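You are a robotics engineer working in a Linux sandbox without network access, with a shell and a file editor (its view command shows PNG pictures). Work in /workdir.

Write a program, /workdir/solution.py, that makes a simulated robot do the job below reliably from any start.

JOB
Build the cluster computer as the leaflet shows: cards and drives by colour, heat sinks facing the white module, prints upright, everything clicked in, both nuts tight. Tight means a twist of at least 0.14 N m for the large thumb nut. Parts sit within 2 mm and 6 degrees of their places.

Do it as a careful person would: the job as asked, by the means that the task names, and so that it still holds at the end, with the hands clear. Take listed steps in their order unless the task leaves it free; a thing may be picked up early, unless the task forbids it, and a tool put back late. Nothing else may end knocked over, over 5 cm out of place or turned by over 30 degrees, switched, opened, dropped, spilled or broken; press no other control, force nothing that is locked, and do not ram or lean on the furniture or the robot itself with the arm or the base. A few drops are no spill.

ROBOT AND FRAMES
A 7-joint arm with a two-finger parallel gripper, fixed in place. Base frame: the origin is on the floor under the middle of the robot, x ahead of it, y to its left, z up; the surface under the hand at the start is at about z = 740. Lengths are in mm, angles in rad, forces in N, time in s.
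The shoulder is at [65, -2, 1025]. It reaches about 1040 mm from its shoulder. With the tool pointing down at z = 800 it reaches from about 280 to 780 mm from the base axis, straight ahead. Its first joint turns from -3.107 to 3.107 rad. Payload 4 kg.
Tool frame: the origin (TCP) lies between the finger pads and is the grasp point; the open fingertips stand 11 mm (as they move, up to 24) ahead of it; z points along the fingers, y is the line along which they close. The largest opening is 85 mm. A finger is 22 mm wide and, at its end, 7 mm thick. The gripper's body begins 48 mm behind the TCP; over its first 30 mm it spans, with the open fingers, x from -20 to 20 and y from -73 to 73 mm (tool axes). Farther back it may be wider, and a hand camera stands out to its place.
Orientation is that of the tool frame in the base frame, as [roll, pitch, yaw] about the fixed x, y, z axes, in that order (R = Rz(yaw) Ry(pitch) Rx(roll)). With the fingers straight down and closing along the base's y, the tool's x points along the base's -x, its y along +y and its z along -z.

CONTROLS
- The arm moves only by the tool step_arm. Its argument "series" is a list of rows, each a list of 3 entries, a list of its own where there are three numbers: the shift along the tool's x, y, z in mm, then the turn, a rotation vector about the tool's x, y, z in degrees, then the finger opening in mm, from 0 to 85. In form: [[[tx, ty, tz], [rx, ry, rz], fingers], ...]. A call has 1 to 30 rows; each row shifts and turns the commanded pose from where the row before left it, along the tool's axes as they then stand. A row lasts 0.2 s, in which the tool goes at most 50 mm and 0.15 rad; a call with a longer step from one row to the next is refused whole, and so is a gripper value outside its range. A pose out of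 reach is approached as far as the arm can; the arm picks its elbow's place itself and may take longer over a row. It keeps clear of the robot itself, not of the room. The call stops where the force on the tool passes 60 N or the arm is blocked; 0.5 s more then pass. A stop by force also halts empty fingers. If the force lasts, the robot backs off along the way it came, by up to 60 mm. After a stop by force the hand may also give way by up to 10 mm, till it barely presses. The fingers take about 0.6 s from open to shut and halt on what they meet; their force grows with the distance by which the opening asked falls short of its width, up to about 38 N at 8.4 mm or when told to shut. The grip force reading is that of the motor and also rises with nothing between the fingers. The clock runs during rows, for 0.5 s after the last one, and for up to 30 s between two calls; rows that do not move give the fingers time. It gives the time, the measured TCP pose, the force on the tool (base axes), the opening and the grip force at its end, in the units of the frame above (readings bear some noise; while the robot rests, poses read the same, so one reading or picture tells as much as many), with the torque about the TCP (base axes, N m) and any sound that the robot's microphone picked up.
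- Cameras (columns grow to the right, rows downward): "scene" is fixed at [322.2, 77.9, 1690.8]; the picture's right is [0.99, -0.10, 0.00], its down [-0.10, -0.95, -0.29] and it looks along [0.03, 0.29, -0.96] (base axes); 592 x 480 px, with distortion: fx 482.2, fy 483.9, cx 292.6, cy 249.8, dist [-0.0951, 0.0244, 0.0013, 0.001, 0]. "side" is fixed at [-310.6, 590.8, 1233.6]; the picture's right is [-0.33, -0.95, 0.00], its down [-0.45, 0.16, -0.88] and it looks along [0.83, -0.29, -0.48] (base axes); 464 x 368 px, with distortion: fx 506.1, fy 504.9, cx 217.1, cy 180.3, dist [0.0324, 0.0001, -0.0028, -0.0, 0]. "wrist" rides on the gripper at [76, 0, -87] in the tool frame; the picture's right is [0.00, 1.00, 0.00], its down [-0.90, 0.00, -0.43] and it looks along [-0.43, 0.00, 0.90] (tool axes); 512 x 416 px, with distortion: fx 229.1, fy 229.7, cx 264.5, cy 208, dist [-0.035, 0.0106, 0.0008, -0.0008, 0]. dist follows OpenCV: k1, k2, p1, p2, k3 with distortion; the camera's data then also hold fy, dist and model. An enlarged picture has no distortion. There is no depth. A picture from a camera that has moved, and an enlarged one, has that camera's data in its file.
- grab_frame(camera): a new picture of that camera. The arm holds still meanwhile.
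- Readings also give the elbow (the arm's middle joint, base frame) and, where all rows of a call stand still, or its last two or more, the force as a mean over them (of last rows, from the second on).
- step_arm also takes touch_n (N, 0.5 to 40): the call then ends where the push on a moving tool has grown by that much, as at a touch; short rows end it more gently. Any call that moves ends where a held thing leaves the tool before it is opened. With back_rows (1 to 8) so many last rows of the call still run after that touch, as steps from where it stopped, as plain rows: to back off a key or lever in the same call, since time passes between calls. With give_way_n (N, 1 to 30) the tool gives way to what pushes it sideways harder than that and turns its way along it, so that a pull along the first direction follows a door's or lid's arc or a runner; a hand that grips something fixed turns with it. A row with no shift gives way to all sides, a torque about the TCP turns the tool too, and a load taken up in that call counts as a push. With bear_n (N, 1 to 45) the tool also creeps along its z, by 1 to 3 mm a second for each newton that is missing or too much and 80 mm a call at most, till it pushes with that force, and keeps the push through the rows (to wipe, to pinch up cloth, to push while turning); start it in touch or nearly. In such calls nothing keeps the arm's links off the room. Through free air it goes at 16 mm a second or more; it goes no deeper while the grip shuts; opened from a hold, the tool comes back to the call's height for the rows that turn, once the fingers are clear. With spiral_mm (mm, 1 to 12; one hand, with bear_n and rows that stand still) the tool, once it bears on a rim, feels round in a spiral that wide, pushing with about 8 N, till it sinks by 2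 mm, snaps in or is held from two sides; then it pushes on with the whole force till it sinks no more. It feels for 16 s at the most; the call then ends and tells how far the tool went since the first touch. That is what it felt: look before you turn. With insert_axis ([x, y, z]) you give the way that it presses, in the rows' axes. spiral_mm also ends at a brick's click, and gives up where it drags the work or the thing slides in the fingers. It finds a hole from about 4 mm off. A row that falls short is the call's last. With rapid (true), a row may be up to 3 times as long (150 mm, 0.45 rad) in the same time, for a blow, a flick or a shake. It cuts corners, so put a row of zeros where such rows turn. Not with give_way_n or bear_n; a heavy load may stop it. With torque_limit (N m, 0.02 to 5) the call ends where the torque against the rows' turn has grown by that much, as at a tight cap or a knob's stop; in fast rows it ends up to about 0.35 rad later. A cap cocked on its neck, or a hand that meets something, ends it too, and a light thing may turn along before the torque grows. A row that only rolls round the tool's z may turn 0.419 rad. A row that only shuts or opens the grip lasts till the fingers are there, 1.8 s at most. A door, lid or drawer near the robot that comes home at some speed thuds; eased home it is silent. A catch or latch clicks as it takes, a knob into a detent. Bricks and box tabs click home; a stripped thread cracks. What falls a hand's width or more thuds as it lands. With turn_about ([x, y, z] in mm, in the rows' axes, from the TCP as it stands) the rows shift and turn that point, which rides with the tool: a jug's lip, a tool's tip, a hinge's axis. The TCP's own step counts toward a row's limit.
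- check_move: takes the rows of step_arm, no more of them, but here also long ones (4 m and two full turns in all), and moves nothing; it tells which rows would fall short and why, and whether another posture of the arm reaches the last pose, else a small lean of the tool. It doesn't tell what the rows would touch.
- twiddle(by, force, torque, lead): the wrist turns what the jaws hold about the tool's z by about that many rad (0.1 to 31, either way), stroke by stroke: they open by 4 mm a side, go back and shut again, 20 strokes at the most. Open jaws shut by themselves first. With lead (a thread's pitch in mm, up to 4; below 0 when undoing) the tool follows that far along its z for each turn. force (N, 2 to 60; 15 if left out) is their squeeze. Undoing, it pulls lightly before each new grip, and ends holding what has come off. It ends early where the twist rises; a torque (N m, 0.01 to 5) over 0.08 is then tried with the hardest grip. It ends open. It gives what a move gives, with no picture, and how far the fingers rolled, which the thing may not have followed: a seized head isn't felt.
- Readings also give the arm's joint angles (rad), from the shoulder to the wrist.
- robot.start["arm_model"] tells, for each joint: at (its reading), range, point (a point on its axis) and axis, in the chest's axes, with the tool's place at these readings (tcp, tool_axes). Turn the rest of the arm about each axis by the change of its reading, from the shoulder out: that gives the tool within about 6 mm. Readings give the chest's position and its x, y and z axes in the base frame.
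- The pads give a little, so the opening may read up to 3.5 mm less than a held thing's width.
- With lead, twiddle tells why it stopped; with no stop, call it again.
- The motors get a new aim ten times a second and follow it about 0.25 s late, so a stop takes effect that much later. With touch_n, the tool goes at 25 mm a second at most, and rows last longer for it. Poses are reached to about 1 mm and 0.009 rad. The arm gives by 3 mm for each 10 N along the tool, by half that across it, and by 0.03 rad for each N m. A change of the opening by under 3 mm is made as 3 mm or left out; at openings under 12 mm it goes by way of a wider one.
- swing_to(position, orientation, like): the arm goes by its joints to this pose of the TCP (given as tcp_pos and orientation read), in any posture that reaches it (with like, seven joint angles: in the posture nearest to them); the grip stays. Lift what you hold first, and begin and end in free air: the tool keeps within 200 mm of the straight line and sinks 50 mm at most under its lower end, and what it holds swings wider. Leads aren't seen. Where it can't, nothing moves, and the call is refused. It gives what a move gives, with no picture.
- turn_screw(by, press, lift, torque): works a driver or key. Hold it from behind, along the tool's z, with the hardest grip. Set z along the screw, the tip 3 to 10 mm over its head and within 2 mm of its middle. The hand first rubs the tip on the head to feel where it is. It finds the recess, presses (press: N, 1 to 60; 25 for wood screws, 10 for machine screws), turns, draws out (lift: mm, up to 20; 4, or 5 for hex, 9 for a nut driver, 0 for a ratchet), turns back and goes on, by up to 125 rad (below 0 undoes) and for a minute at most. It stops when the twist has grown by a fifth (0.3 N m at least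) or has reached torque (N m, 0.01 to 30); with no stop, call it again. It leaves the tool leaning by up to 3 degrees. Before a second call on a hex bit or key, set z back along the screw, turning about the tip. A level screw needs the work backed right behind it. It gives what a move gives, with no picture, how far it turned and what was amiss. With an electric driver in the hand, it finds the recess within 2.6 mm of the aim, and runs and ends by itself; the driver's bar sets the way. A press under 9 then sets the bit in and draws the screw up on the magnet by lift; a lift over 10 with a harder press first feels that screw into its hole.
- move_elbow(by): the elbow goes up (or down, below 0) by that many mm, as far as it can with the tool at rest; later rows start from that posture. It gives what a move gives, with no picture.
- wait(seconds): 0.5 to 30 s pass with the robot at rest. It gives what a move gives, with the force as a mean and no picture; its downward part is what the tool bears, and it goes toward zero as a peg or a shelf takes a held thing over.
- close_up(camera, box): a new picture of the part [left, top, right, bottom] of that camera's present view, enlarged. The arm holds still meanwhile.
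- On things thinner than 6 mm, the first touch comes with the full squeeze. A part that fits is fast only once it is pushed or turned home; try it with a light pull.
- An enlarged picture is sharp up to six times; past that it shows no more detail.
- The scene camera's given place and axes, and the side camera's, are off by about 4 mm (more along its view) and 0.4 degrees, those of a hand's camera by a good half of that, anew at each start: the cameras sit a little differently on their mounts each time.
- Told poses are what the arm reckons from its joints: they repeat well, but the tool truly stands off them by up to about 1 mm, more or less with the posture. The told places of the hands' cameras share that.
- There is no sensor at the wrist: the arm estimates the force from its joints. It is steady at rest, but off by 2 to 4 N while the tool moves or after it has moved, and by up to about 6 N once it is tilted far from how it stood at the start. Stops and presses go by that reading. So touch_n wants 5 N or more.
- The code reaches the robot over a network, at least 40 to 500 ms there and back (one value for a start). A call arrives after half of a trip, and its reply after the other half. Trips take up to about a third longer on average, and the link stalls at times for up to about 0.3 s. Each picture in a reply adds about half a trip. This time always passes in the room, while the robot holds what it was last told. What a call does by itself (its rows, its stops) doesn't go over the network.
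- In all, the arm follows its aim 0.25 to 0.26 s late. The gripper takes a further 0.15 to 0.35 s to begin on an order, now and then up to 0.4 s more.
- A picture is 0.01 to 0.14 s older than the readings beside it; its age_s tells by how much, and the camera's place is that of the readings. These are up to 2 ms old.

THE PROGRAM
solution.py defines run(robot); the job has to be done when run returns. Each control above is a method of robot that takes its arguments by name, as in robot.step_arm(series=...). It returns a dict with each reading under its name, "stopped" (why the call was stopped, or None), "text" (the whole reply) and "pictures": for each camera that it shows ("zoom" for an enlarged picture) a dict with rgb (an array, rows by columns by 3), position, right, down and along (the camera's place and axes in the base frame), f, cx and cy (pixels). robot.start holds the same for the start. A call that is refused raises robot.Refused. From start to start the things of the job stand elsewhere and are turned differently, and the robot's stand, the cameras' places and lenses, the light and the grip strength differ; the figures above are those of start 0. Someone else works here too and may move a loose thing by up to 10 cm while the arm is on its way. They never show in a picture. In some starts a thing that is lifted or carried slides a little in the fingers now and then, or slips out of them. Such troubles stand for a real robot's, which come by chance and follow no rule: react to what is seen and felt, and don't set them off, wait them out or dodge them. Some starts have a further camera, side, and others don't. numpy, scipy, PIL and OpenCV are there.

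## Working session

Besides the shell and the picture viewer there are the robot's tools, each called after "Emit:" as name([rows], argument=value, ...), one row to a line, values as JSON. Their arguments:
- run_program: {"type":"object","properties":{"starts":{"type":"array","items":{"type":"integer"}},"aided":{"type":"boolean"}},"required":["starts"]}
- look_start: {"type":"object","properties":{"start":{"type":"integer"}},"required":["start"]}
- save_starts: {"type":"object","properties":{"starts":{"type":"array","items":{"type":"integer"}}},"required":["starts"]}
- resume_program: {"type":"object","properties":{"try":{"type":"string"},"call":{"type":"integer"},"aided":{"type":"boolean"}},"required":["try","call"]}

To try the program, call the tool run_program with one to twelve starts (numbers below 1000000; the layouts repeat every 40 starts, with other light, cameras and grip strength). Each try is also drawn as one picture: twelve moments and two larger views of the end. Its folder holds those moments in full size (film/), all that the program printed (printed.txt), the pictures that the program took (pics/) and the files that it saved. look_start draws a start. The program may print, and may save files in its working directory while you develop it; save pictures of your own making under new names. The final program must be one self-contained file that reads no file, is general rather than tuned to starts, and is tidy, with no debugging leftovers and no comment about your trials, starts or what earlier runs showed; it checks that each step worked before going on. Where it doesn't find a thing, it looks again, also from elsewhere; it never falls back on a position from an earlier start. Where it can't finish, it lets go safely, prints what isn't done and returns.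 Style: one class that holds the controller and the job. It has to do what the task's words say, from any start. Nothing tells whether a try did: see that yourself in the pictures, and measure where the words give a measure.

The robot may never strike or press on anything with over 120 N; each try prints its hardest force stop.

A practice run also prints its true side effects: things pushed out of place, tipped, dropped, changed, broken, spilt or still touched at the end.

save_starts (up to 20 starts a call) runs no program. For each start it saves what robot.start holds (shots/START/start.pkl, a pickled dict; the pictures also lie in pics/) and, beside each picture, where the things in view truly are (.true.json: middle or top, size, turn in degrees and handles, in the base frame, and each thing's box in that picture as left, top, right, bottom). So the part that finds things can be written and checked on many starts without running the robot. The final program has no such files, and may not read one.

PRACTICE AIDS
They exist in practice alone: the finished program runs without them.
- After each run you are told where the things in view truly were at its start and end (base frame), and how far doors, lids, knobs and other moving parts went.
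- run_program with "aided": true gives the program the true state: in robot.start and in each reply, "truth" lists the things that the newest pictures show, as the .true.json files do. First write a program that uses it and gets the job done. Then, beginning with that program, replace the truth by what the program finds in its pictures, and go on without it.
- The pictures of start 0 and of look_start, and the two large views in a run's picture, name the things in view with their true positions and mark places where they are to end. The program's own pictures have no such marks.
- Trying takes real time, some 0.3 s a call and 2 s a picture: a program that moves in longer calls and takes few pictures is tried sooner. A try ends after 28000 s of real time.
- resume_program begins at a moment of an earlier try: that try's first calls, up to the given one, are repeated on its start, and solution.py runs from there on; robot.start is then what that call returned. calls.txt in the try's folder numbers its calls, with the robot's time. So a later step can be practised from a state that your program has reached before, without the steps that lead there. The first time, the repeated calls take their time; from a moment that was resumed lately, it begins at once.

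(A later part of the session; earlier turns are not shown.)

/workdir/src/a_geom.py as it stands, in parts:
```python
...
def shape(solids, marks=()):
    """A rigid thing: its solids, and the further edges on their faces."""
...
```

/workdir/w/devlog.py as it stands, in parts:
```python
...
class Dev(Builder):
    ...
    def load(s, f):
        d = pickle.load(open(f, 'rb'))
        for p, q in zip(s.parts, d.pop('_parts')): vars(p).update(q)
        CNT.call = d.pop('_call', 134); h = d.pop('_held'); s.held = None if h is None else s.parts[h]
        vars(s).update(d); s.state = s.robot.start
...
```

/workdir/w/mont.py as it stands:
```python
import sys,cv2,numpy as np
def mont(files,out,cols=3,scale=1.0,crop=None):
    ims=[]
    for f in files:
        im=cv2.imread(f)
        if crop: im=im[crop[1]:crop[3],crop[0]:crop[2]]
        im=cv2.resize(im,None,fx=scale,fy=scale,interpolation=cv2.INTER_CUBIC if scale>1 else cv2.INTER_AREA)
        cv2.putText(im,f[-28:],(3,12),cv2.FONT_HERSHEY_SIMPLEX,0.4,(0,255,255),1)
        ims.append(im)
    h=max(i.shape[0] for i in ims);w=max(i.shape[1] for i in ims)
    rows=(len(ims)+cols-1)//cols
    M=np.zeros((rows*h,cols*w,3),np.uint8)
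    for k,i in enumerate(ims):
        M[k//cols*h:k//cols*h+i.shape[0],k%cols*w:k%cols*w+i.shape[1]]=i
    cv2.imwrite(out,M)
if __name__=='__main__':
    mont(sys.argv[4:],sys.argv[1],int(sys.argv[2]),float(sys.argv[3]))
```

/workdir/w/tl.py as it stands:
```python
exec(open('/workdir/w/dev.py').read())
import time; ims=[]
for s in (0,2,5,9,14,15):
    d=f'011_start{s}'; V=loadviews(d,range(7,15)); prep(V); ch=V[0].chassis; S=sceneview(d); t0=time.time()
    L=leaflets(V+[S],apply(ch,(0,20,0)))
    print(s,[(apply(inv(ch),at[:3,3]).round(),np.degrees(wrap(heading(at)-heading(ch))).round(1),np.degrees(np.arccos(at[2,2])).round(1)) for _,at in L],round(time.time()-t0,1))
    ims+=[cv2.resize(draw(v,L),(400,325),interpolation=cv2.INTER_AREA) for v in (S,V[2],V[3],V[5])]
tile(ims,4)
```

```bash
cd /workdir; sed -n '/saved nut14/,$p' runs/019_start0/log.txt | grep -vE "fit\[(feel|measure)" | cut -c1-230 | head -120
```

```text
== saved nut14 at call 382 t=728.6 real 79 cpu 2
  #383 move [475.5 317.1 863.  112.4   0.9] miss [-0.2   0.27  0.21 -0.1  -0.   -0.02] {'pause': 1} F [-0.6, -0.2, -0.4] gap 27.6 t=730.0 
  #384 move [475.7 317.2 863.  151.9   0. ] miss [-0.21  0.12  0.02 -0.15  0.23 -0.36] {'pause': 1} F [-1.0, 0.3, 0.4] gap 27.6 t=732.0 
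    fit[run] pic7 step [ 0.51  0.27  3.69 -0.    0.   -0.  ] sup 0.81 n 73 at [476.1 317.  833.  -37.4   0. ]
NUT [90.51  0.27 92.99]
  #386 twiddle {'by': 4.0, 'lead': 1.0, 'torque': 0.22} [474.5, 317.6, 862.2] F [-0.1, -0.7, -0.4] T [0.06, 0.17, -0.12] 28.3 t=742.8  fingers rolled: 3.997 | strokes: 2
[0.983, 0.726, 0.564, 1.517, -0.426, 1.025, -1.658] [  0.66 522.85 862.36  -0.     0.    -2.  ]
  #387 move [474.7 318.3 862.4 -77.3   0.1] miss [-0.   0.   0.1  0.  -0.  -0. ] {'pause': 1} F [-0.2, -0.4, -0.3] gap 28.3 t=743.5 
  #388 move [475.7 317.2 862.4 151.9   0. ] miss [-0.5  -0.63 -0.5   0.09  0.17  0.04] {'pause': 1} F [-1.1, 0.1, -0.7] gap 28.3 t=750.1 
  #389 twiddle {'by': 4.0, 'lead': 1.0, 'torque': 0.22} [474.6, 317.6, 862.0] F [-0.2, 0.1, -0.7] T [-0.13, -0.14, 0.08] 28.3 t=760.4  fingers rolled: 3.997 | strokes: 2
[0.911, 0.703, 0.436, 1.517, -0.332, 0.995, -1.731] [  0.65 522.39 862.16  -0.    -0.    -2.  ]
  #390 move [474.8 318.3 862.2 -77.2   0.1] miss [-0. -0.  0.  0. -0. -0.] {'pause': 1} F [-0.2, -0.1, -0.6] gap 28.3 t=761.1 
  #391 move [475.7 317.2 862.2 151.9   0. ] miss [ 0.75  0.86  0.   -0.21 -0.11  0.16] {'pause': 1} F [-0.9, -1.3, -1.2] gap 28.3 t=767.7 
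  #392 twiddle {'by': 4.0, 'lead': 1.0, 'torque': 0.22} [474.6, 316.7, 861.7] F [-0.6, -1.3, -0.5] T [0.24, 0.02, 0.07] 28.3 t=778.0  fingers rolled: 3.997 | strokes: 2
[0.887, 0.698, 0.396, 1.517, -0.302, 0.988, -1.758] [  0.65 521.84 861.86  -0.    -0.    -2.01]
  #393 move [474.8 317.4 861.9 -77.5   0.1] miss [-0.  0.  0.  0. -0. -0.] {'pause': 1} F [-0.8, -1.3, -0.4] gap 28.3 t=778.7 
  #394 move [475.7 317.2 861.9 151.9   0. ] miss [ 1.08  0.    0.2  -0.09 -0.11  0.16] {'pause': 1} F [0.1, 0.7, -0.5] gap 28.3 t=785.3 
    fit[run] pic8 step [ 0.42  0.05  2.48 -0.   -0.    0.  ] sup 0.82 n 73 at [475.9 316.9 831.8 -37.4   0. ]
NUT [90.42  0.05 91.78]
  #396 twiddle {'by': 4.0, 'lead': 1.0, 'torque': 0.22} [474.9, 316.3, 861.1] F [-0.7, -1.4, 0.4] T [0.29, 0.16, -0.03] 28.3 t=795.7  fingers rolled: 3.997 | strokes: 2
[0.88, 0.696, 0.389, 1.518, -0.298, 0.984, -1.752] [  0.65 521.58 861.26   0.    -0.    -2.  ]
  #397 move [475.1 317.  861.3 -77.1   0.1] miss [ 0.02 -0.1   0.    0.   -0.    0.  ] {'pause': 1} F [-0.8, -1.2, 0.4] gap 28.3 t=796.5 
  #398 move [475.7 317.2 861.3 151.9   0. ] miss [ 0.66 -0.79  0.8  -0.02 -0.    0.1 ] {'pause': 1} F [-2.0, 0.8, -0.4] gap 28.3 t=803.0 
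  #399 twiddle {'by': 4.0, 'lead': 1.0, 'torque': 0.22} [475.0, 316.3, 861.4] F [-1.8, 0.7, -0.9] T [-0.16, -0.33, -0.01] 28.3 t=813.3  fingers rolled: 3.997 | strokes: 2
[0.88, 0.696, 0.386, 1.515, -0.295, 0.986, -1.759] [  0.65 522.25 861.56  -0.    -0.    -2.  ]
  #400 move [475.2 317.  861.6 -77.2   0. ] miss [-0.1  -0.02  0.   -0.   -0.    0.  ] {'pause': 1} F [-1.7, 0.4, -0.8] gap 28.3 t=814.2 
  #401 move [475.7 317.2 861.6 151.9   0. ] miss [ 0.44 -0.56  0.2   0.21  0.    0.04] {'pause': 1} F [0.4, 0.2, -0.7] gap 28.3 t=820.8 
  #402 twiddle {'by': 4.0, 'lead': 1.0, 'torque': 0.22} [475.1, 316.2, 860.5] F [-0.6, -0.2, -0.4] T [0.02, -0.02, 0.0] 28.3 t=831.1  fingers rolled: 3.997 | strokes: 2
[0.876, 0.698, 0.384, 1.517, -0.295, 0.984, -1.763] [  0.65 522.29 860.66   0.    -0.    -2.  ]
  #403 move [475.3 316.9 860.7 -77.5   0.1] miss [0. 0. 0. 0. 0. 0.] {'pause': 1} F [-0.6, -0.2, -0.6] gap 28.3 t=831.8 
  #404 move [475.7 317.2 860.7 151.9   0. ] miss [-0.19 -0.68 -0.1   0.09 -0.11 -0.18] {'pause': 1} F [-1.1, -1.0, -0.5] gap 28.3 t=838.4 
    fit[run] pic9 step [ 0.31  0.22  1.23 -0.   -0.    0.  ] sup 0.82 n 73 at [475.9 317.1 830.6 -37.4   0. ]
NUT [90.31  0.22 90.53]
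  #406 twiddle {'by': 4.0, 'lead': 1.0, 'torque': 0.22} [474.8, 316.8, 860.3] F [-0.1, 0.2, 0.1] T [-0.12, -0.13, 0.12] 28.3 t=848.8  fingers rolled: 3.997 | strokes: 2
[0.88, 0.7, 0.384, 1.511, -0.291, 0.988, -1.766] [  0.65 522.78 860.45  -0.     0.    -2.01]
  #407 move [475.  317.5 860.5 -77.4   0.2] miss [ 0.   -0.    0.   -0.11 -0.   -0.  ] {'pause': 1} F [-0.2, -0.1, 0.1] gap 28.3 t=849.5 
  #408 move [475.7 317.2 860.5 151.9   0. ] miss [ 0.77 -0.17  0.4  -0.21 -0.11 -0.19] {'pause': 1} F [-0.7, -1.3, 0.0] gap 28.3 t=856.1 
  #409 twiddle {'by': 4.0, 'lead': 1.0, 'torque': 0.22} [474.9, 316.2, 859.8] F [-0.4, 0.3, 0.9] T [-0.22, 0.04, -0.03] 28.3 t=866.4  fingers rolled: 3.997 | strokes: 2
[0.873, 0.696, 0.379, 1.522, -0.295, 0.976, -1.754] [  0.65 520.57 859.95   0.    -0.01  -1.99]
  #410 move [475.1 316.9 860.  -77.    0.4] miss [ 0. -0.  0.  0. -0. -0.] {'pause': 1} F [-0.3, 0.3, 0.9] gap 28.3 t=867.1 
  #411 move [475.7 317.2 860.  151.9   0. ] miss [ 0.93 -0.71  0.5   0.21 -0.11 -0.18] {'pause': 1} F [-1.3, -0.7, -0.1] gap 28.3 t=873.7 
  #412 twiddle {'by': 4.0, 'lead': 1.0, 'torque': 0.22} [475.0, 316.2, 858.7] F [-0.2, -0.3, 0.5] T [-0.03, -0.11, -0.05] 28.3 t=884.1  fingers rolled: 3.997 | strokes: 2
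[0.878, 0.703, 0.384, 1.511, -0.291, 0.986, -1.77] [  0.65 523.7  858.85  -0.     0.    -2.01]
  #413 move [475.2 316.9 858.9 -77.6   0.3] miss [-0.  -0.   0.1  0.  -0.   0. ] {'pause': 1} F [-0.4, -0.4, 0.5] gap 28.3 t=884.9 
  #414 move [475.7 317.2 858.9 151.9   0. ] miss [-0.05 -0.64 -0.2  -0.21 -0.29 -0.07] {'pause': 1} F [-0.3, -0.1, -1.6] gap 28.3 t=891.5 
    fit[run] pic10 step [ 0.14  0.23  0.06 -0.   -0.   -0.  ] sup 0.82 n 73 at [475.8 317.2 829.4 -37.4   0. ]
NUT [90.14  0.23 89.36]
  #416 twiddle {'by': 4.0, 'lead': 1.0, 'torque': 0.22} [474.8, 316.6, 859.2] F [-1.4, -0.6, 1.0] T [0.0, -0.25, 0.05] 28.3 t=916.1 the twist at the wrist rose to the torque asked for fingers rolled: 2.758 | strokes: 4 | stopped: 
[0.567, 0.691, -0.138, 1.503, 0.112, 0.955, -0.117] [  0.65 521.8  859.37  -0.    -0.    -0.03]
   TRUTH cluster chassis [ 0.3  9.3 48.9] [740.0, 838.0] -37.0 0
  #418 move [475.  317.3 859.4  35.7   0.2] miss [ 0. -0.  0.  0.  0. -0.] {'pause': 1} F [-1.3, -0.6, 1.1] gap 25.6 t=917.6 
  #419 move [474.8 317.4 904.4  35.7   0.2] miss [ 0.01  0.1   0.   -0.    0.   -0.  ]  F [0.1, -0.3, 0.4] gap 25.6 t=918.6 
== saved 14 at call 419 t=918.6 real 384 cpu 3
===== 15 red drive
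    plan (17, array([ 0.  ,  0.  , 44.13]), 0.0, array([  0.51, 582.87, 789.13,  -0.  ,   0.  ,  -1.24]), array([  0.9 , 504.41, 874.18,  -0.  ,   0.  ,  -1.55])) 0.1s
  #420 move [569.  284.  844.1 -42.    0. ] miss [ 0.21 -0.61 -0.14 -0.09 -0.11  0.11]  F [-0.2, -1.2, 0.2] gap 85.2 t=922.2 
  #422 move [568.5 285.1 824.1 -41.9   0. ] miss [-0.04  1.16  0.65  0.09 -0.01  0.09] {'pause': 2} F [-0.6, -0.8, -0.7] gap 27.6 t=923.5 
  #423 move [568.5 285.  789.1 -42.    0.1] miss [-0.34  0.09  0.25 -0.   -0.    0.  ] {'touch_n': 8} F [-0.9, 0.8, 1.7] gap 27.6 t=925.4 
  #425 move [568.3 285.1 789.2 -42.    0. ] miss [-0.08 -0.06 -0.14  0.07  0.04  0.01] {'pause': 1} F [-1.0, 1.0, 1.6] gap 16.8 t=926.9 
  #426 move [568.3 285.2 809.3 -42.    0.1] miss [ 0.24 -0.48 -0.5  -0.   -0.    0.  ] {'stride': 10} F [-1.0, -0.6, -0.6] gap 16.8 t=927.9 
  #428 move [373.5 395.4 895.9 -37.4   0.9] miss [-0.25  0.81  0.82 -0.    0.11 -0.23]  F [0.2, -1.2, 0.0] gap 16.8 t=930.5 
    fit[sight] pic14 step [-0.3  -0.56  0.06  0.03  0.02 -0.09] sup 0.58 n 176 at [403.5 371.5 740.1 -37.5   0. ]
    sight miss [ 0.2  -0.2  21.28 -0.05 -0.55  0.31] in hand [ 0.46 -0.21  0.35  0.04 -1.22 -0.  ]
  #430 move [373.  395.1 883.9 -37.5   1.2] miss [ 0.33 -0.32  0.56 -0.11 -0.07  0.19] {'stride': 15} F [-0.7, -1.3, 0.0] gap 16.8 t=931.5 
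    fit[sight] pic15 step [-0.37 -0.73  0.06  0.01  0.01  0.06] sup 0.57 n 129 at [403.1 371.3 740.1 -37.4   0. ]
    sight miss [ 0.15  0.86  9.86  0.08  0.06 -0.3 ] in hand [ 0.42 -0.48  0.32  0.02 -1.21  0.  ]
  #432 move [372.7 395.  883.9 -37.7   1.3] miss [ 1.08 -0.16 -0.15 -0.02 -0.03 -0.01] {'stride': 15} F [0.4, -0.5, -0.2] gap 16.8 t=932.5 
    fit[sight] pic16 step [ 0.03 -0.6   0.03  0.    0.01  0.06] sup 0.56 n 125 at [403.1 371.  740.1 -37.4   0. ]
    sight miss [ 0.69  0.04 10.26  0.13 -0.04 -0.33] in hand [ 0.48 -0.64  0.34 -0.01 -1.31  0.01]
  #434 move [372.8 394.8 883.9 -37.7   1.3] miss [-0.59 -0.39 -0.11 -0.03 -0.03 -0.02] {'stride': 15} F [-0.1, -0.2, 0.7] gap 16.8 t=933.5 
    fit[sight] pic17 step [ 0.19 -0.36  0.02  0.    0.01  0.04] sup 0.58 n 141 at [403.2 370.9 740.1 -37.4   0. ]
    sight miss [-0.63  0.42 10.19  0.14  0.15 -0.3 ] in hand [ 0.26 -0.69  0.26 -0.03 -1.12  0.01]
  #436 says stopped in row 4: touch
  #436 move [372.6 395.5 865.1 -37.7   1.3] miss [  0.01  -0.31 -14.28  -0.02  -0.04   0.03] {'touch_n': 8, 'stride': 5} F [-0.2, 0.2, 0.0] gap 16.8 t=935.1 STOP
    fit[sight] pic18 step [-0.26  0.48  0.04  0.01  0.01 -0.13] sup 0.65 n 136 at [403.3 371.6 740.1 -37.5   0. ]
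    sight miss [-0.32 -0.02  5.47  0.15  0.54 -0.17] in hand [ 0.1  -0.72  0.27 -0.05 -0.75  0.01]
  #438 says stopped in row 5: touch
  #438 move [372.8 395.6 861.4 -37.7   1.3] miss [ -0.37  -0.04 -17.85   0.32  -0.02   0.01] {'stride': 2, 'touch_n': 10} F [-0.1, 0.3, 3.0] gap 16.8 t=936.9 STOP
  #439 says heard: snap | stopped in row 8: touch
  #439 move [372.9 395.6 859.5 -37.7   1.4] miss [ -0.49   0.16 -13.49  -0.11   0.11  -0.  ] {'stride': 2, 'touch_n': 13} F [-1.2, 0.1, 1.0] gap 16.8 t=939.1 STOP
    fit[sight] pic19 step [-0.07  0.27  0.01  0.01  0.01 -0.11] sup 0.63 n 125 at [403.3 371.6 740.1 -37.6   0. ]
    sight miss [-0.17 -0.17 -0.73  0.35  0.3  -0.13] in hand [ 0.12 -0.7   0.34 -0.1  -0.95  0.01]
  #441 move [372.7 395.4 873.1 -37.7   1.3] miss [-0.12  0.06  0.31  0.06  0.07  0.01] {'pause': 1} F [-0.7, 0.9, -0.5] gap 22.8 t=940.5 
  #442 move [373.2 394.6 917.8 -37.7   1.2] miss [-0.34  0.54 -0.21  0.06 -0.11  0.  ]  F [-0.7, 0.2, 0.7] gap 22.8 t=941.2 
   TRUTH red flash drive [-39.1  -0.3 105.9] [829.0, 864.0] -38.0 0
   TRUTH yellow flash drive [248.2  26.   22.9] [745.0, 780.0] -41.0 0
   TRUTH green flash drive [152.9  33.6  22.9] [745.0, 780.0] -41.0 0
== saved 15 at call 443 t=941.2 real 428 cpu 4
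===== 16 yellow drive
    plan (17, array([ 0.  ,  0.  , 44.13]), 0.0, array([  0.41, 607.3 , 789.13,  -0.  ,   0.  ,  -1.14]), array([  0.85, 504.75, 874.18,  -0.  ,   0.  ,  -1.51])) 0.0s
  #444 move [617.  242.  844.1 -42.    0. ] miss [ 0.69 -0.38  0.41 -0.21  0.   -0.12]  F [-0.9, 0.1, -0.4] gap 85.2 t=944.9 
  #446 move [615.9 242.6 824.1 -41.8   0. ] miss [-0.17 -0.33 -0.37  0.09 -0.01  0.04] {'pause': 2} F [0.3, 1.2, 0.3] gap 27.2 t=946.7 
  #447 move [615.9 242.6 789.1 -41.9   0.1] miss [-0.22  0.52  0.33 -0.    0.   -0.  ] {'touch_n': 8} F [-0.5, -0.6, 0.5] gap 27.2 t=948.7 
  #449 move [615.6 242.1 789.  -41.9   0. ] miss [-0.36  0.02 -0.19  0.05  0.    0.02] {'pause': 1} F [-0.4, -0.7, 0.9] gap 17.2 t=950.0 
  #450 move [615.4 242.3 809.2 -41.9   0.1] miss [ 0.42  0.02  0.1  -0.06  0.   -0.  ] {'stride': 10} F [-0.1, -0.3, -1.0] gap 17.2 t=950.9 
  #452 move [393.  379.3 895.9 -37.5   0.6] miss [-0.27 -0.18  0.33 -0.01  0.22  0.07]  F [-0.6, -0.7, -0.4] gap 17.2 t=953.7 
    fit[sight] pic23 step [ 0.14 -0.16  0.01  0.01  0.01 -0.18] sup 0.62 n 193 at [403.3 371.2 740.1 -37.7   0. ]
    sight miss [-0.09  0.36 21.97 -0.05 -0.4   0.13] in hand [ 0.08  0.04  0.37 -0.02 -0.79  0.01]
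  #454 move [392.8 379.3 883.8 -37.6   0.4] miss [-0.02  0.34  0.68  0.03  0.01  0.01] {'stride': 15} F [-1.0, 1.3, -0.6] gap 17.2 t=954.8 
    fit[sight] pic24 step [-0.24  0.07  0.03  0.01  0.01 -0.11] sup 0.62 n 159 at [403.1 371.5 740.1 -37.7   0. ]
    sight miss [ 0.1  -0.28  9.41 -0.02 -0.23  0.12] in hand [ 0.04  0.02  0.45 -0.02 -0.61  0.02]
  #456 says stopped in row 4: touch
  #456 move [392.6 379.2 864.2 -37.6   0.4] miss [  0.23  -0.97 -14.47  -0.06  -0.01  -0.03] {'touch_n': 8, 'stride': 5} F [-1.2, -0.3, 1.0] gap 17.2 t=956.3 STOP
    fit[sight] pic25 step [-0.15  0.07  0.05 -0.    0.   -0.  ] sup 0.58 n 133 at [403.1 371.6 740.1 -37.7   0. ]
    sight miss [ 0.54  0.33  5.14 -0.07 -0.23  0.07] in hand [ 0.02 -0.05  0.52 -0.01 -0.6   0.02]
  #458 says stopped in row 5: touch
  #458 move [393.4 379.6 860.8 -37.6   0.4] miss [ -0.33   0.11 -17.7    0.41   0.08  -0.03] {'stride': 2, 'touch_n': 10} F [-2.1, -0.6, 3.9] gap 17.2 t=958.1 STOP
  #459 says heard: snap | stopped in row 7: touch
  #459 move [393.2 379.7 858.7 -37.6   0.4] miss [  0.1    0.3  -13.8   -0.11   0.     0.  ] {'stride': 2, 'touch_n': 13} F [-1.2, 0.6, 1.9] gap 16.8 t=960.1 STOP
    fit[sight] pic26 step [-0.15 -0.25  0.02 -0.01  0.01 -0.03] sup 0.62 n 135 at [402.9 371.4 740.1 -37.7   0. ]
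    sight miss [ 0.59  0.17 -1.28  0.17 -0.65  0.09] in hand [ 0.14 -0.11  0.63  0.   -0.98  0.02]
  #461 move [392.9 379.3 872.3 -37.6   0.4] miss [ 0.04 -0.28 -0.05 -0.26 -0.24 -0.02] {'pause': 1} F [-0.9, -0.4, 0.4] gap 22.8 t=961.5 
  #462 move [393.5 379.3 917.3 -37.6   0.6] miss [-0.15  0.47 -0.5   0.18  0.06  0.  ]  F [-0.8, 1.2, -1.3] gap 22.8 t=962.3 
   TRUTH red flash drive [-38.3  -1.1 105.9] [829.0, 864.0] -38.0 0
   TRUTH yellow flash drive [-11.1  -0.3 105.9] [829.0, 864.0] -37.0 1
   TRUTH green flash drive [152.2  33.6  22.9] [745.0, 780.0] -42.0 0
== saved 16 at call 463 t=962.3 real 465 cpu 5
  #464 move [394.9 413.2 932.5 -67.2   0. ] miss [-0.16  0.39  0.36 -0.03  0.11 -0.01]  F [-1.2, -1.4, 0.2] gap 85.2 t=965.1 
orbit end 27
  #466 move [377.1 375.3 962.5   7.3   0. ] miss [ 0.65 -0.25  0.46 -0.03  0.11 -0.12]  F [-1.3, -1.4, -2.7] gap 85.2 t=968.2 
```

```bash
cd /workdir
python3 - <<'E'
import pickle,numpy as np,glob
for s in range(40):
    d=pickle.load(open(f'shots/{s}/start.pkl','rb')); sc=d['pictures']['scene']; w=d['pictures']['wrist']
    p=np.array(sc['position']); a=np.array(sc['along']); hit=p+a*(740-p[2])/a[2]
    print(s,d['tcp_pos'],d['orientation'],d['joint angles'],d['chest position'],'hit',hit[:2].round(),w['rgb'].shape[:2],round(w['f']),sc['rgb'].shape[:2],round(sc['f']))
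E
sed -n '1,16p' runs/019_start0/log.txt | cut -c1-200 | tail -3;  grep -E "sight miss|touch" runs/019_start0/log.txt | head -8 | cut -c1-200; ls shots
```

```text
0 [188.2, 419.6, 1025.1] [3.141, 0.0, -3.141] [1.271, 0.332, -0.002, 1.524, 0.0, 1.286, 1.871] [0.0, 0.1, 1024.9] hit [353. 370.] (416, 512) 229 (480, 592) 482
1 [521.7, 151.7, 1089.1] [3.141, 0.0, 3.141] [-0.094, 0.515, -0.747, 1.166, 0.342, 1.581, 2.562] [-0.1, -0.1, 1025.1] hit [305. 350.] (416, 512) 229 (480, 592) 442
2 [30.6, 375.5, 1111.6] [3.14, 0.0, -3.14] [1.627, 0.15, -0.024, 1.484, 0.003, 1.506, 1.492] [-0.0, 0.0, 1024.7] hit [225. 524.] (416, 512) 229 (480, 592) 604
3 [247.7, 386.9, 1033.9] [3.141, 0.0, 3.141] [1.119, 0.307, 0.003, 1.531, -0.002, 1.306, 2.026] [0.1, -0.1, 1024.7] hit [335. 520.] (416, 512) 229 (480, 592) 507
4 [99.8, 362.9, 1118.3] [3.141, -0.002, -3.14] [1.436, 0.122, -0.024, 1.496, 0.002, 1.524, 1.682] [-0.0, -0.1, 1024.8] hit [447. 402.] (416, 512) 229 (480, 592) 575
5 [235.2, 395.3, 1062.1] [-3.142, 0.0, -3.141] [1.136, 0.297, -0.021, 1.452, 0.005, 1.393, 1.986] [-0.1, 0.2, 1024.8] hit [322. 408.] (416, 512) 229 (480, 592) 604
6 [-124.9, 442.2, 1027.2] [-3.141, 0.0, 3.142] [1.635, 0.48, -0.534, 1.361, 0.243, 1.365, 0.974] [0.1, 0.1, 1024.7] hit [223. 370.] (416, 512) 229 (480, 592) 440
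7 [396.0, 233.8, 1117.7] [-3.141, 0.0, -3.14] [0.424, 0.239, -0.243, 1.36, 0.056, 1.548, 2.482] [0.1, 0.0, 1024.9] hit [376. 335.] (416, 512) 229 (480, 592) 507
8 [526.9, 40.6, 1029.8] [-3.141, 0.0, 3.138] [-0.55, 0.656, -1.176, 1.382, 0.6, 1.489, 2.545] [0.2, 0.1, 1024.8] hit [342. 305.] (416, 512) 229 (480, 592) 467
9 [71.2, 435.8, 1013.0] [-3.14, 0.0, 3.141] [1.522, 0.335, -0.028, 1.559, 0.01, 1.25, 1.59] [-0.1, 0.1, 1024.8] hit [327. 445.] (416, 512) 229 (480, 592) 499
10 [19.0, 375.8, 1099.8] [-3.142, 0.0, 3.141] [1.655, 0.157, -0.024, 1.513, 0.003, 1.471, 1.463] [-0.1, -0.0, 1024.8] hit [298. 370.] (416, 512) 229 (480, 592) 543
11 [-93.9, 451.0, 1036.1] [3.14, 0.0, -3.14] [1.628, 0.449, -0.428, 1.356, 0.185, 1.375, 1.089] [-0.0, 0.0, 1024.8] hit [188. 496.] (416, 512) 229 (480, 592) 485
12 [-53.5, 456.1, 1043.0] [-3.14, 0.0, 3.142] [1.618, 0.415, -0.3, 1.361, 0.12, 1.384, 1.223] [0.0, -0.1, 1024.8] hit [335. 477.] (416, 512) 229 (480, 592) 595
13 [130.1, 352.9, 1088.9] [-3.142, 0.0, 3.141] [1.372, 0.115, 0.0, 1.597, 0.0, 1.429, 1.772] [-0.2, -0.0, 1024.8] hit [452. 430.] (416, 512) 229 (480, 592) 494
14 [146.5, 410.1, 1032.5] [-3.14, 0.0, -3.141] [1.316, 0.284, -0.058, 1.566, 0.016, 1.293, 1.765] [-0.1, -0.1, 1025.0] hit [209. 617.] (416, 512) 229 (480, 592) 552
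15 [445.9, 112.7, 1115.9] [3.141, 0.0, 3.141] [-0.511, 0.454, -1.276, 1.37, 0.435, 1.625, 2.433] [-0.0, -0.1, 1024.7] hit [420. 136.] (416, 512) 229 (480, 592) 604
16 [501.4, 143.7, 1032.7] [3.141, 0.0, -3.142] [-0.209, 0.52, -0.864, 1.396, 0.394, 1.403, 2.487] [0.0, 0.1, 1024.9] hit [300. 414.] (416, 512) 229 (480, 592) 511
17 [263.4, 377.1, 1013.5] [3.141, 0.0, -3.141] [1.073, 0.316, 0.0, 1.585, 0.0, 1.241, 2.068] [-0.1, -0.0, 1024.8] hit [272. 399.] (416, 512) 229 (480, 592) 472
18 [317.1, 325.2, 1037.1] [3.142, 0.0, -3.141] [0.913, 0.267, 0.019, 1.574, -0.005, 1.3, 2.25] [0.1, -0.0, 1024.8] hit [300. 433.] (416, 512) 229 (480, 592) 525
19 [421.4, 184.6, 1114.5] [3.14, 0.002, -3.135] [0.066, 0.262, -0.546, 1.375, 0.134, 1.539, 2.546] [-0.0, 0.0, 1024.7] hit [313. 400.] (416, 512) 229 (480, 592) 444
20 [289.4, 357.1, 1090.2] [-3.142, 0.0, 3.141] [0.99, 0.269, -0.01, 1.4, 0.003, 1.473, 2.143] [0.1, 0.1, 1024.9] hit [325. 448.] (416, 512) 229 (480, 592) 475
21 [460.1, 289.8, 1058.3] [3.14, 0.002, -3.14] [0.55, 0.45, -0.124, 1.241, 0.054, 1.452, 2.475] [-0.2, -0.0, 1025.0] hit [519. 162.] (416, 512) 229 (480, 592) 487
22 [393.5, 238.0, 1122.5] [-3.141, 0.0, 3.142] [0.471, 0.237, -0.195, 1.346, 0.045, 1.564, 2.48] [-0.1, 0.1, 1024.8] hit [536. -76.] (416, 512) 229 (480, 592) 537
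23 [326.8, 323.8, 1090.5] [3.141, 0.002, -3.142] [0.822, 0.258, -0.079, 1.415, 0.021, 1.47, 2.243] [-0.1, -0.0, 1024.9] hit [196. 445.] (416, 512) 229 (480, 592) 474
24 [433.2, 154.5, 1105.6] [-3.141, 0.0, 3.141] [-0.031, 0.262, -0.569, 1.407, 0.14, 1.513, 2.613] [-0.0, -0.0, 1024.8] hit [342. 399.] (416, 512) 229 (480, 592) 442
25 [41.5, 430.0, 1031.5] [-3.14, -0.002, 3.136] [1.611, 0.311, 0.002, 1.532, -0.002, 1.3, 1.529] [-0.1, 0.1, 1024.5] hit [370. 406.] (416, 512) 229 (480, 592) 515
26 [-20.1, 376.1, 1123.0] [3.14, 0.0, -3.14] [1.587, 0.176, -0.237, 1.421, 0.042, 1.546, 1.321] [-0.2, 0.1, 1024.9] hit [255. 403.] (416, 512) 229 (480, 592) 465
27 [-26.6, 462.8, 1021.4] [3.141, 0.0, 3.141] [1.635, 0.417, -0.18, 1.415, 0.075, 1.316, 1.323] [0.0, -0.1, 1024.8] hit [326. 447.] (416, 512) 229 (480, 592) 604
28 [228.2, 364.6, 1064.3] [3.14, 0.0, 3.141] [1.11, 0.223, -0.033, 1.545, 0.007, 1.372, 1.998] [0.1, 0.1, 1024.8] hit [143. 527.] (416, 512) 229 (480, 592) 444
29 [466.6, 70.4, 1096.5] [3.141, 0.0, -3.142] [-0.63, 0.578, -1.424, 1.393, 0.572, 1.641, 2.419] [-0.3, -0.1, 1024.9] hit [426.  40.] (416, 512) 229 (480, 592) 455
30 [450.7, 303.6, 1072.5] [-3.141, 0.0, 3.141] [0.564, 0.452, -0.161, 1.192, 0.072, 1.501, 2.428] [-0.0, -0.1, 1024.9] hit [455.  97.] (416, 512) 229 (480, 592) 576
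31 [335.5, 281.6, 1039.8] [3.141, 0.0, -3.142] [0.798, 0.22, 0.005, 1.628, -0.002, 1.293, 2.349] [0.0, 0.2, 1024.8] hit [355. 406.] (416, 512) 229 (480, 592) 488
32 [464.2, 273.8, 1013.4] [3.141, 0.0, -3.141] [0.426, 0.471, -0.269, 1.368, 0.124, 1.319, 2.445] [-0.0, -0.1, 1024.8] hit [351. 432.] (416, 512) 229 (480, 592) 506
33 [421.3, 185.3, 1051.3] [3.141, 0.002, 3.142] [0.007, 0.298, -0.623, 1.55, 0.178, 1.349, 2.494] [0.1, -0.2, 1024.8] hit [306. 410.] (416, 512) 229 (480, 592) 479
34 [450.6, 303.7, 1041.1] [-3.141, 0.0, -3.141] [0.553, 0.463, -0.173, 1.279, 0.079, 1.405, 2.421] [-0.1, -0.1, 1024.7] hit [203. 421.] (416, 512) 229 (480, 592) 447
35 [430.5, 159.5, 1104.1] [-3.141, 0.0, 3.138] [-0.002, 0.258, -0.545, 1.412, 0.133, 1.508, 2.602] [0.1, 0.1, 1024.8] hit [251. 499.] (416, 512) 229 (480, 592) 557
36 [320.9, 329.0, 1064.9] [-3.141, 0.0, 3.14] [0.902, 0.267, 0.005, 1.485, -0.002, 1.391, 2.244] [0.3, 0.0, 1024.7] hit [404. 115.] (416, 512) 229 (480, 592) 502
37 [401.6, 147.9, 1088.2] [3.141, 0.002, 3.14] [-0.333, 0.251, -0.949, 1.543, 0.206, 1.45, 2.515] [0.1, -0.1, 1024.8] hit [397. 351.] (416, 512) 229 (480, 592) 474
38 [-52.8, 372.5, 1065.7] [-3.142, 0.0, 3.142] [1.391, 0.244, -0.604, 1.56, 0.14, 1.381, 1.134] [0.0, -0.0, 1024.8] hit [269. 396.] (416, 512) 229 (480, 592) 489
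39 [331.5, 287.1, 1107.6] [3.14, 0.0, 3.142] [0.815, 0.194, 0.007, 1.443, -0.002, 1.504, 2.335] [0.0, -0.2, 1024.8] hit [324. 564.] (416, 512) 229 (480, 592) 527
    sight miss [ 0.6  -0.05 25.73  0.18  0.16 -0.13] in hand [-0.06 -0.26  1.09  0.01  1.12  0.  ]
  #379 move [475.3 316.8 866.3 112.4   1. ] miss [ 0.42  0.83  0.54 -0.1  -0.04  0.03] {'stride': 15} F [-1.4, 0.5, -0.6] gap 18.5 t=727.3 
    fit[feel] pic5 step [ 0.04  0.   -0.01 -0.   -0.1  -0.  ] sup 0.80 n 51 at [475.5 317.6 841.3 112.4   0.3]
  #372 move [613.8 334.  766.1  90.1   0.3] miss [ 0.02 -0.1   0.26 -0.   -0.11  0.06] {'touch_n': 8} F [-0.9, -1.2, 1.2] gap 30.0 t=721.7 
    sight miss [ 0.6  -0.05 25.73  0.18  0.16 -0.13] in hand [-0.06 -0.26  1.09  0.01  1.12  0.  ]
    sight miss [ 0.48 -0.27 13.93  0.15  0.28 -0.19] in hand [-0.13 -0.26  1.11  0.01  1.22  0.  ]
  #381 says stopped in row 3: touch
  #381 move [475.4 317.5 843.2 112.4   1. ] miss [ -0.36   0.22 -19.52  -0.07  -0.02  -0.03] {'touch_n': 8, 'stride': 5} F [-0.6, -0.6, -0.1] gap 18.5 t=728.6 STOP
    sight miss [ 0.08 -0.3  10.7   0.18  0.32 -0.18] in hand [-0.18 -0.28  1.12  0.01  1.24  0.  ]
  #423 move [568.5 285.  789.1 -42.    0.1] miss [-0.34  0.09  0.25 -0.   -0.    0.  ] {'touch_n': 8} F [-0.9, 0.8, 1.7] gap 27.6 t=925.4 
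    sight miss [ 0.2  -0.2  21.28 -0.05 -0.55  0.31] in hand [ 0.46 -0.21  0.35  0.04 -1.22 -0.  ]
0
1
10
11
12
120
13
14
15
16
17
18
19
2
20
21
22
23
24
25
26
27
28
29
3
30
31
32
33
34
35
36
37
38
39
4
40
5
6
7
8
80
9
```

```bash
cd /workdir; python3 w/tl.py; python3 w/mont.py w/m2.png 4 0.8 runs/019_start0/ov/00{1,2,3,4,6,7}.jpg runs/019_start0/ov/010.jpg; ls runs/019_start0/views | tail -3
```

```text
3.58 0.65; 2.66 0.21; 2.13 0.4; 1.32 0.23; 1.16 0.27; 0 [(array([ 84., 227.,   1.]), np.float64(-5.6), np.float64(60.2)), (array([-421.,  272.,   -0.]), np.float64(-10.6), np.float64(60.0))] 2.6
3.72 0.76; 3.63 0.74; 2.25 0.58; 1.56 0.41; 1.51 0.63; 2 [(array([-512.,  206.,    0.]), np.float64(-0.2), np.float64(60.0)), (array([  4., 216.,   3.]), np.float64(-11.5), np.float64(60.4)), (array([-346.,  649.,    0.]), np.float64(0.4), np.float64(60.0)), (array([344., 260.,  -0.]), np.float64(36.2), np.float64(60.0)), (array([ 42., 641.,   0.]), np.float64(2.6), np.float64(60.0))] 2.2
3.55 0.63; 3.08 0.58; 2.49 0.57; 2.11 0.57; 1.35 0.29; 5 [(array([-23., 229.,  -1.]), np.float64(-1.5), np.float64(59.7)), (array([ 96., 648.,   0.]), np.float64(6.2), np.float64(60.0)), (array([-522.,  171.,    0.]), np.float64(3.3), np.float64(60.0)), (array([-247.,  624.,    0.]), np.float64(0.8), np.float64(60.0))] 2.3
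3.24 0.69; 3.09 0.59; 1.97 0.34; 1.1 0.38; 0.7 0.43; 9 [(array([ 44., 250.,  -1.]), np.float64(2.2), np.float64(60.0)), (array([344., 425.,   0.]), np.float64(61.6), np.float64(60.0))] 2.2
3.81 0.66; 3.32 0.71; 2.42 0.71; 2.06 0.49; 0.43 0.59; 14 [(array([ 20., 226.,   2.]), np.float64(-6.9), np.float64(60.0)), (array([-492.,  220.,   -0.]), np.float64(-3.8), np.float64(60.0)), (array([102., 601.,  -0.]), np.float64(-4.6), np.float64(60.0)), (array([332., 357.,   0.]), np.float64(53.6), np.float64(60.0))] 2.2
3.45 0.59; 3.12 0.69; 1.38 0.34; 1.04 0.28; 0.75 0.38; 15 [(array([-494.,  214.,    0.]), np.float64(-0.6), np.float64(60.0)), (array([ 70., 235.,   1.]), np.float64(2.6), np.float64(60.3))] 1.9
028.pkl
029.pkl
030.pkl
```

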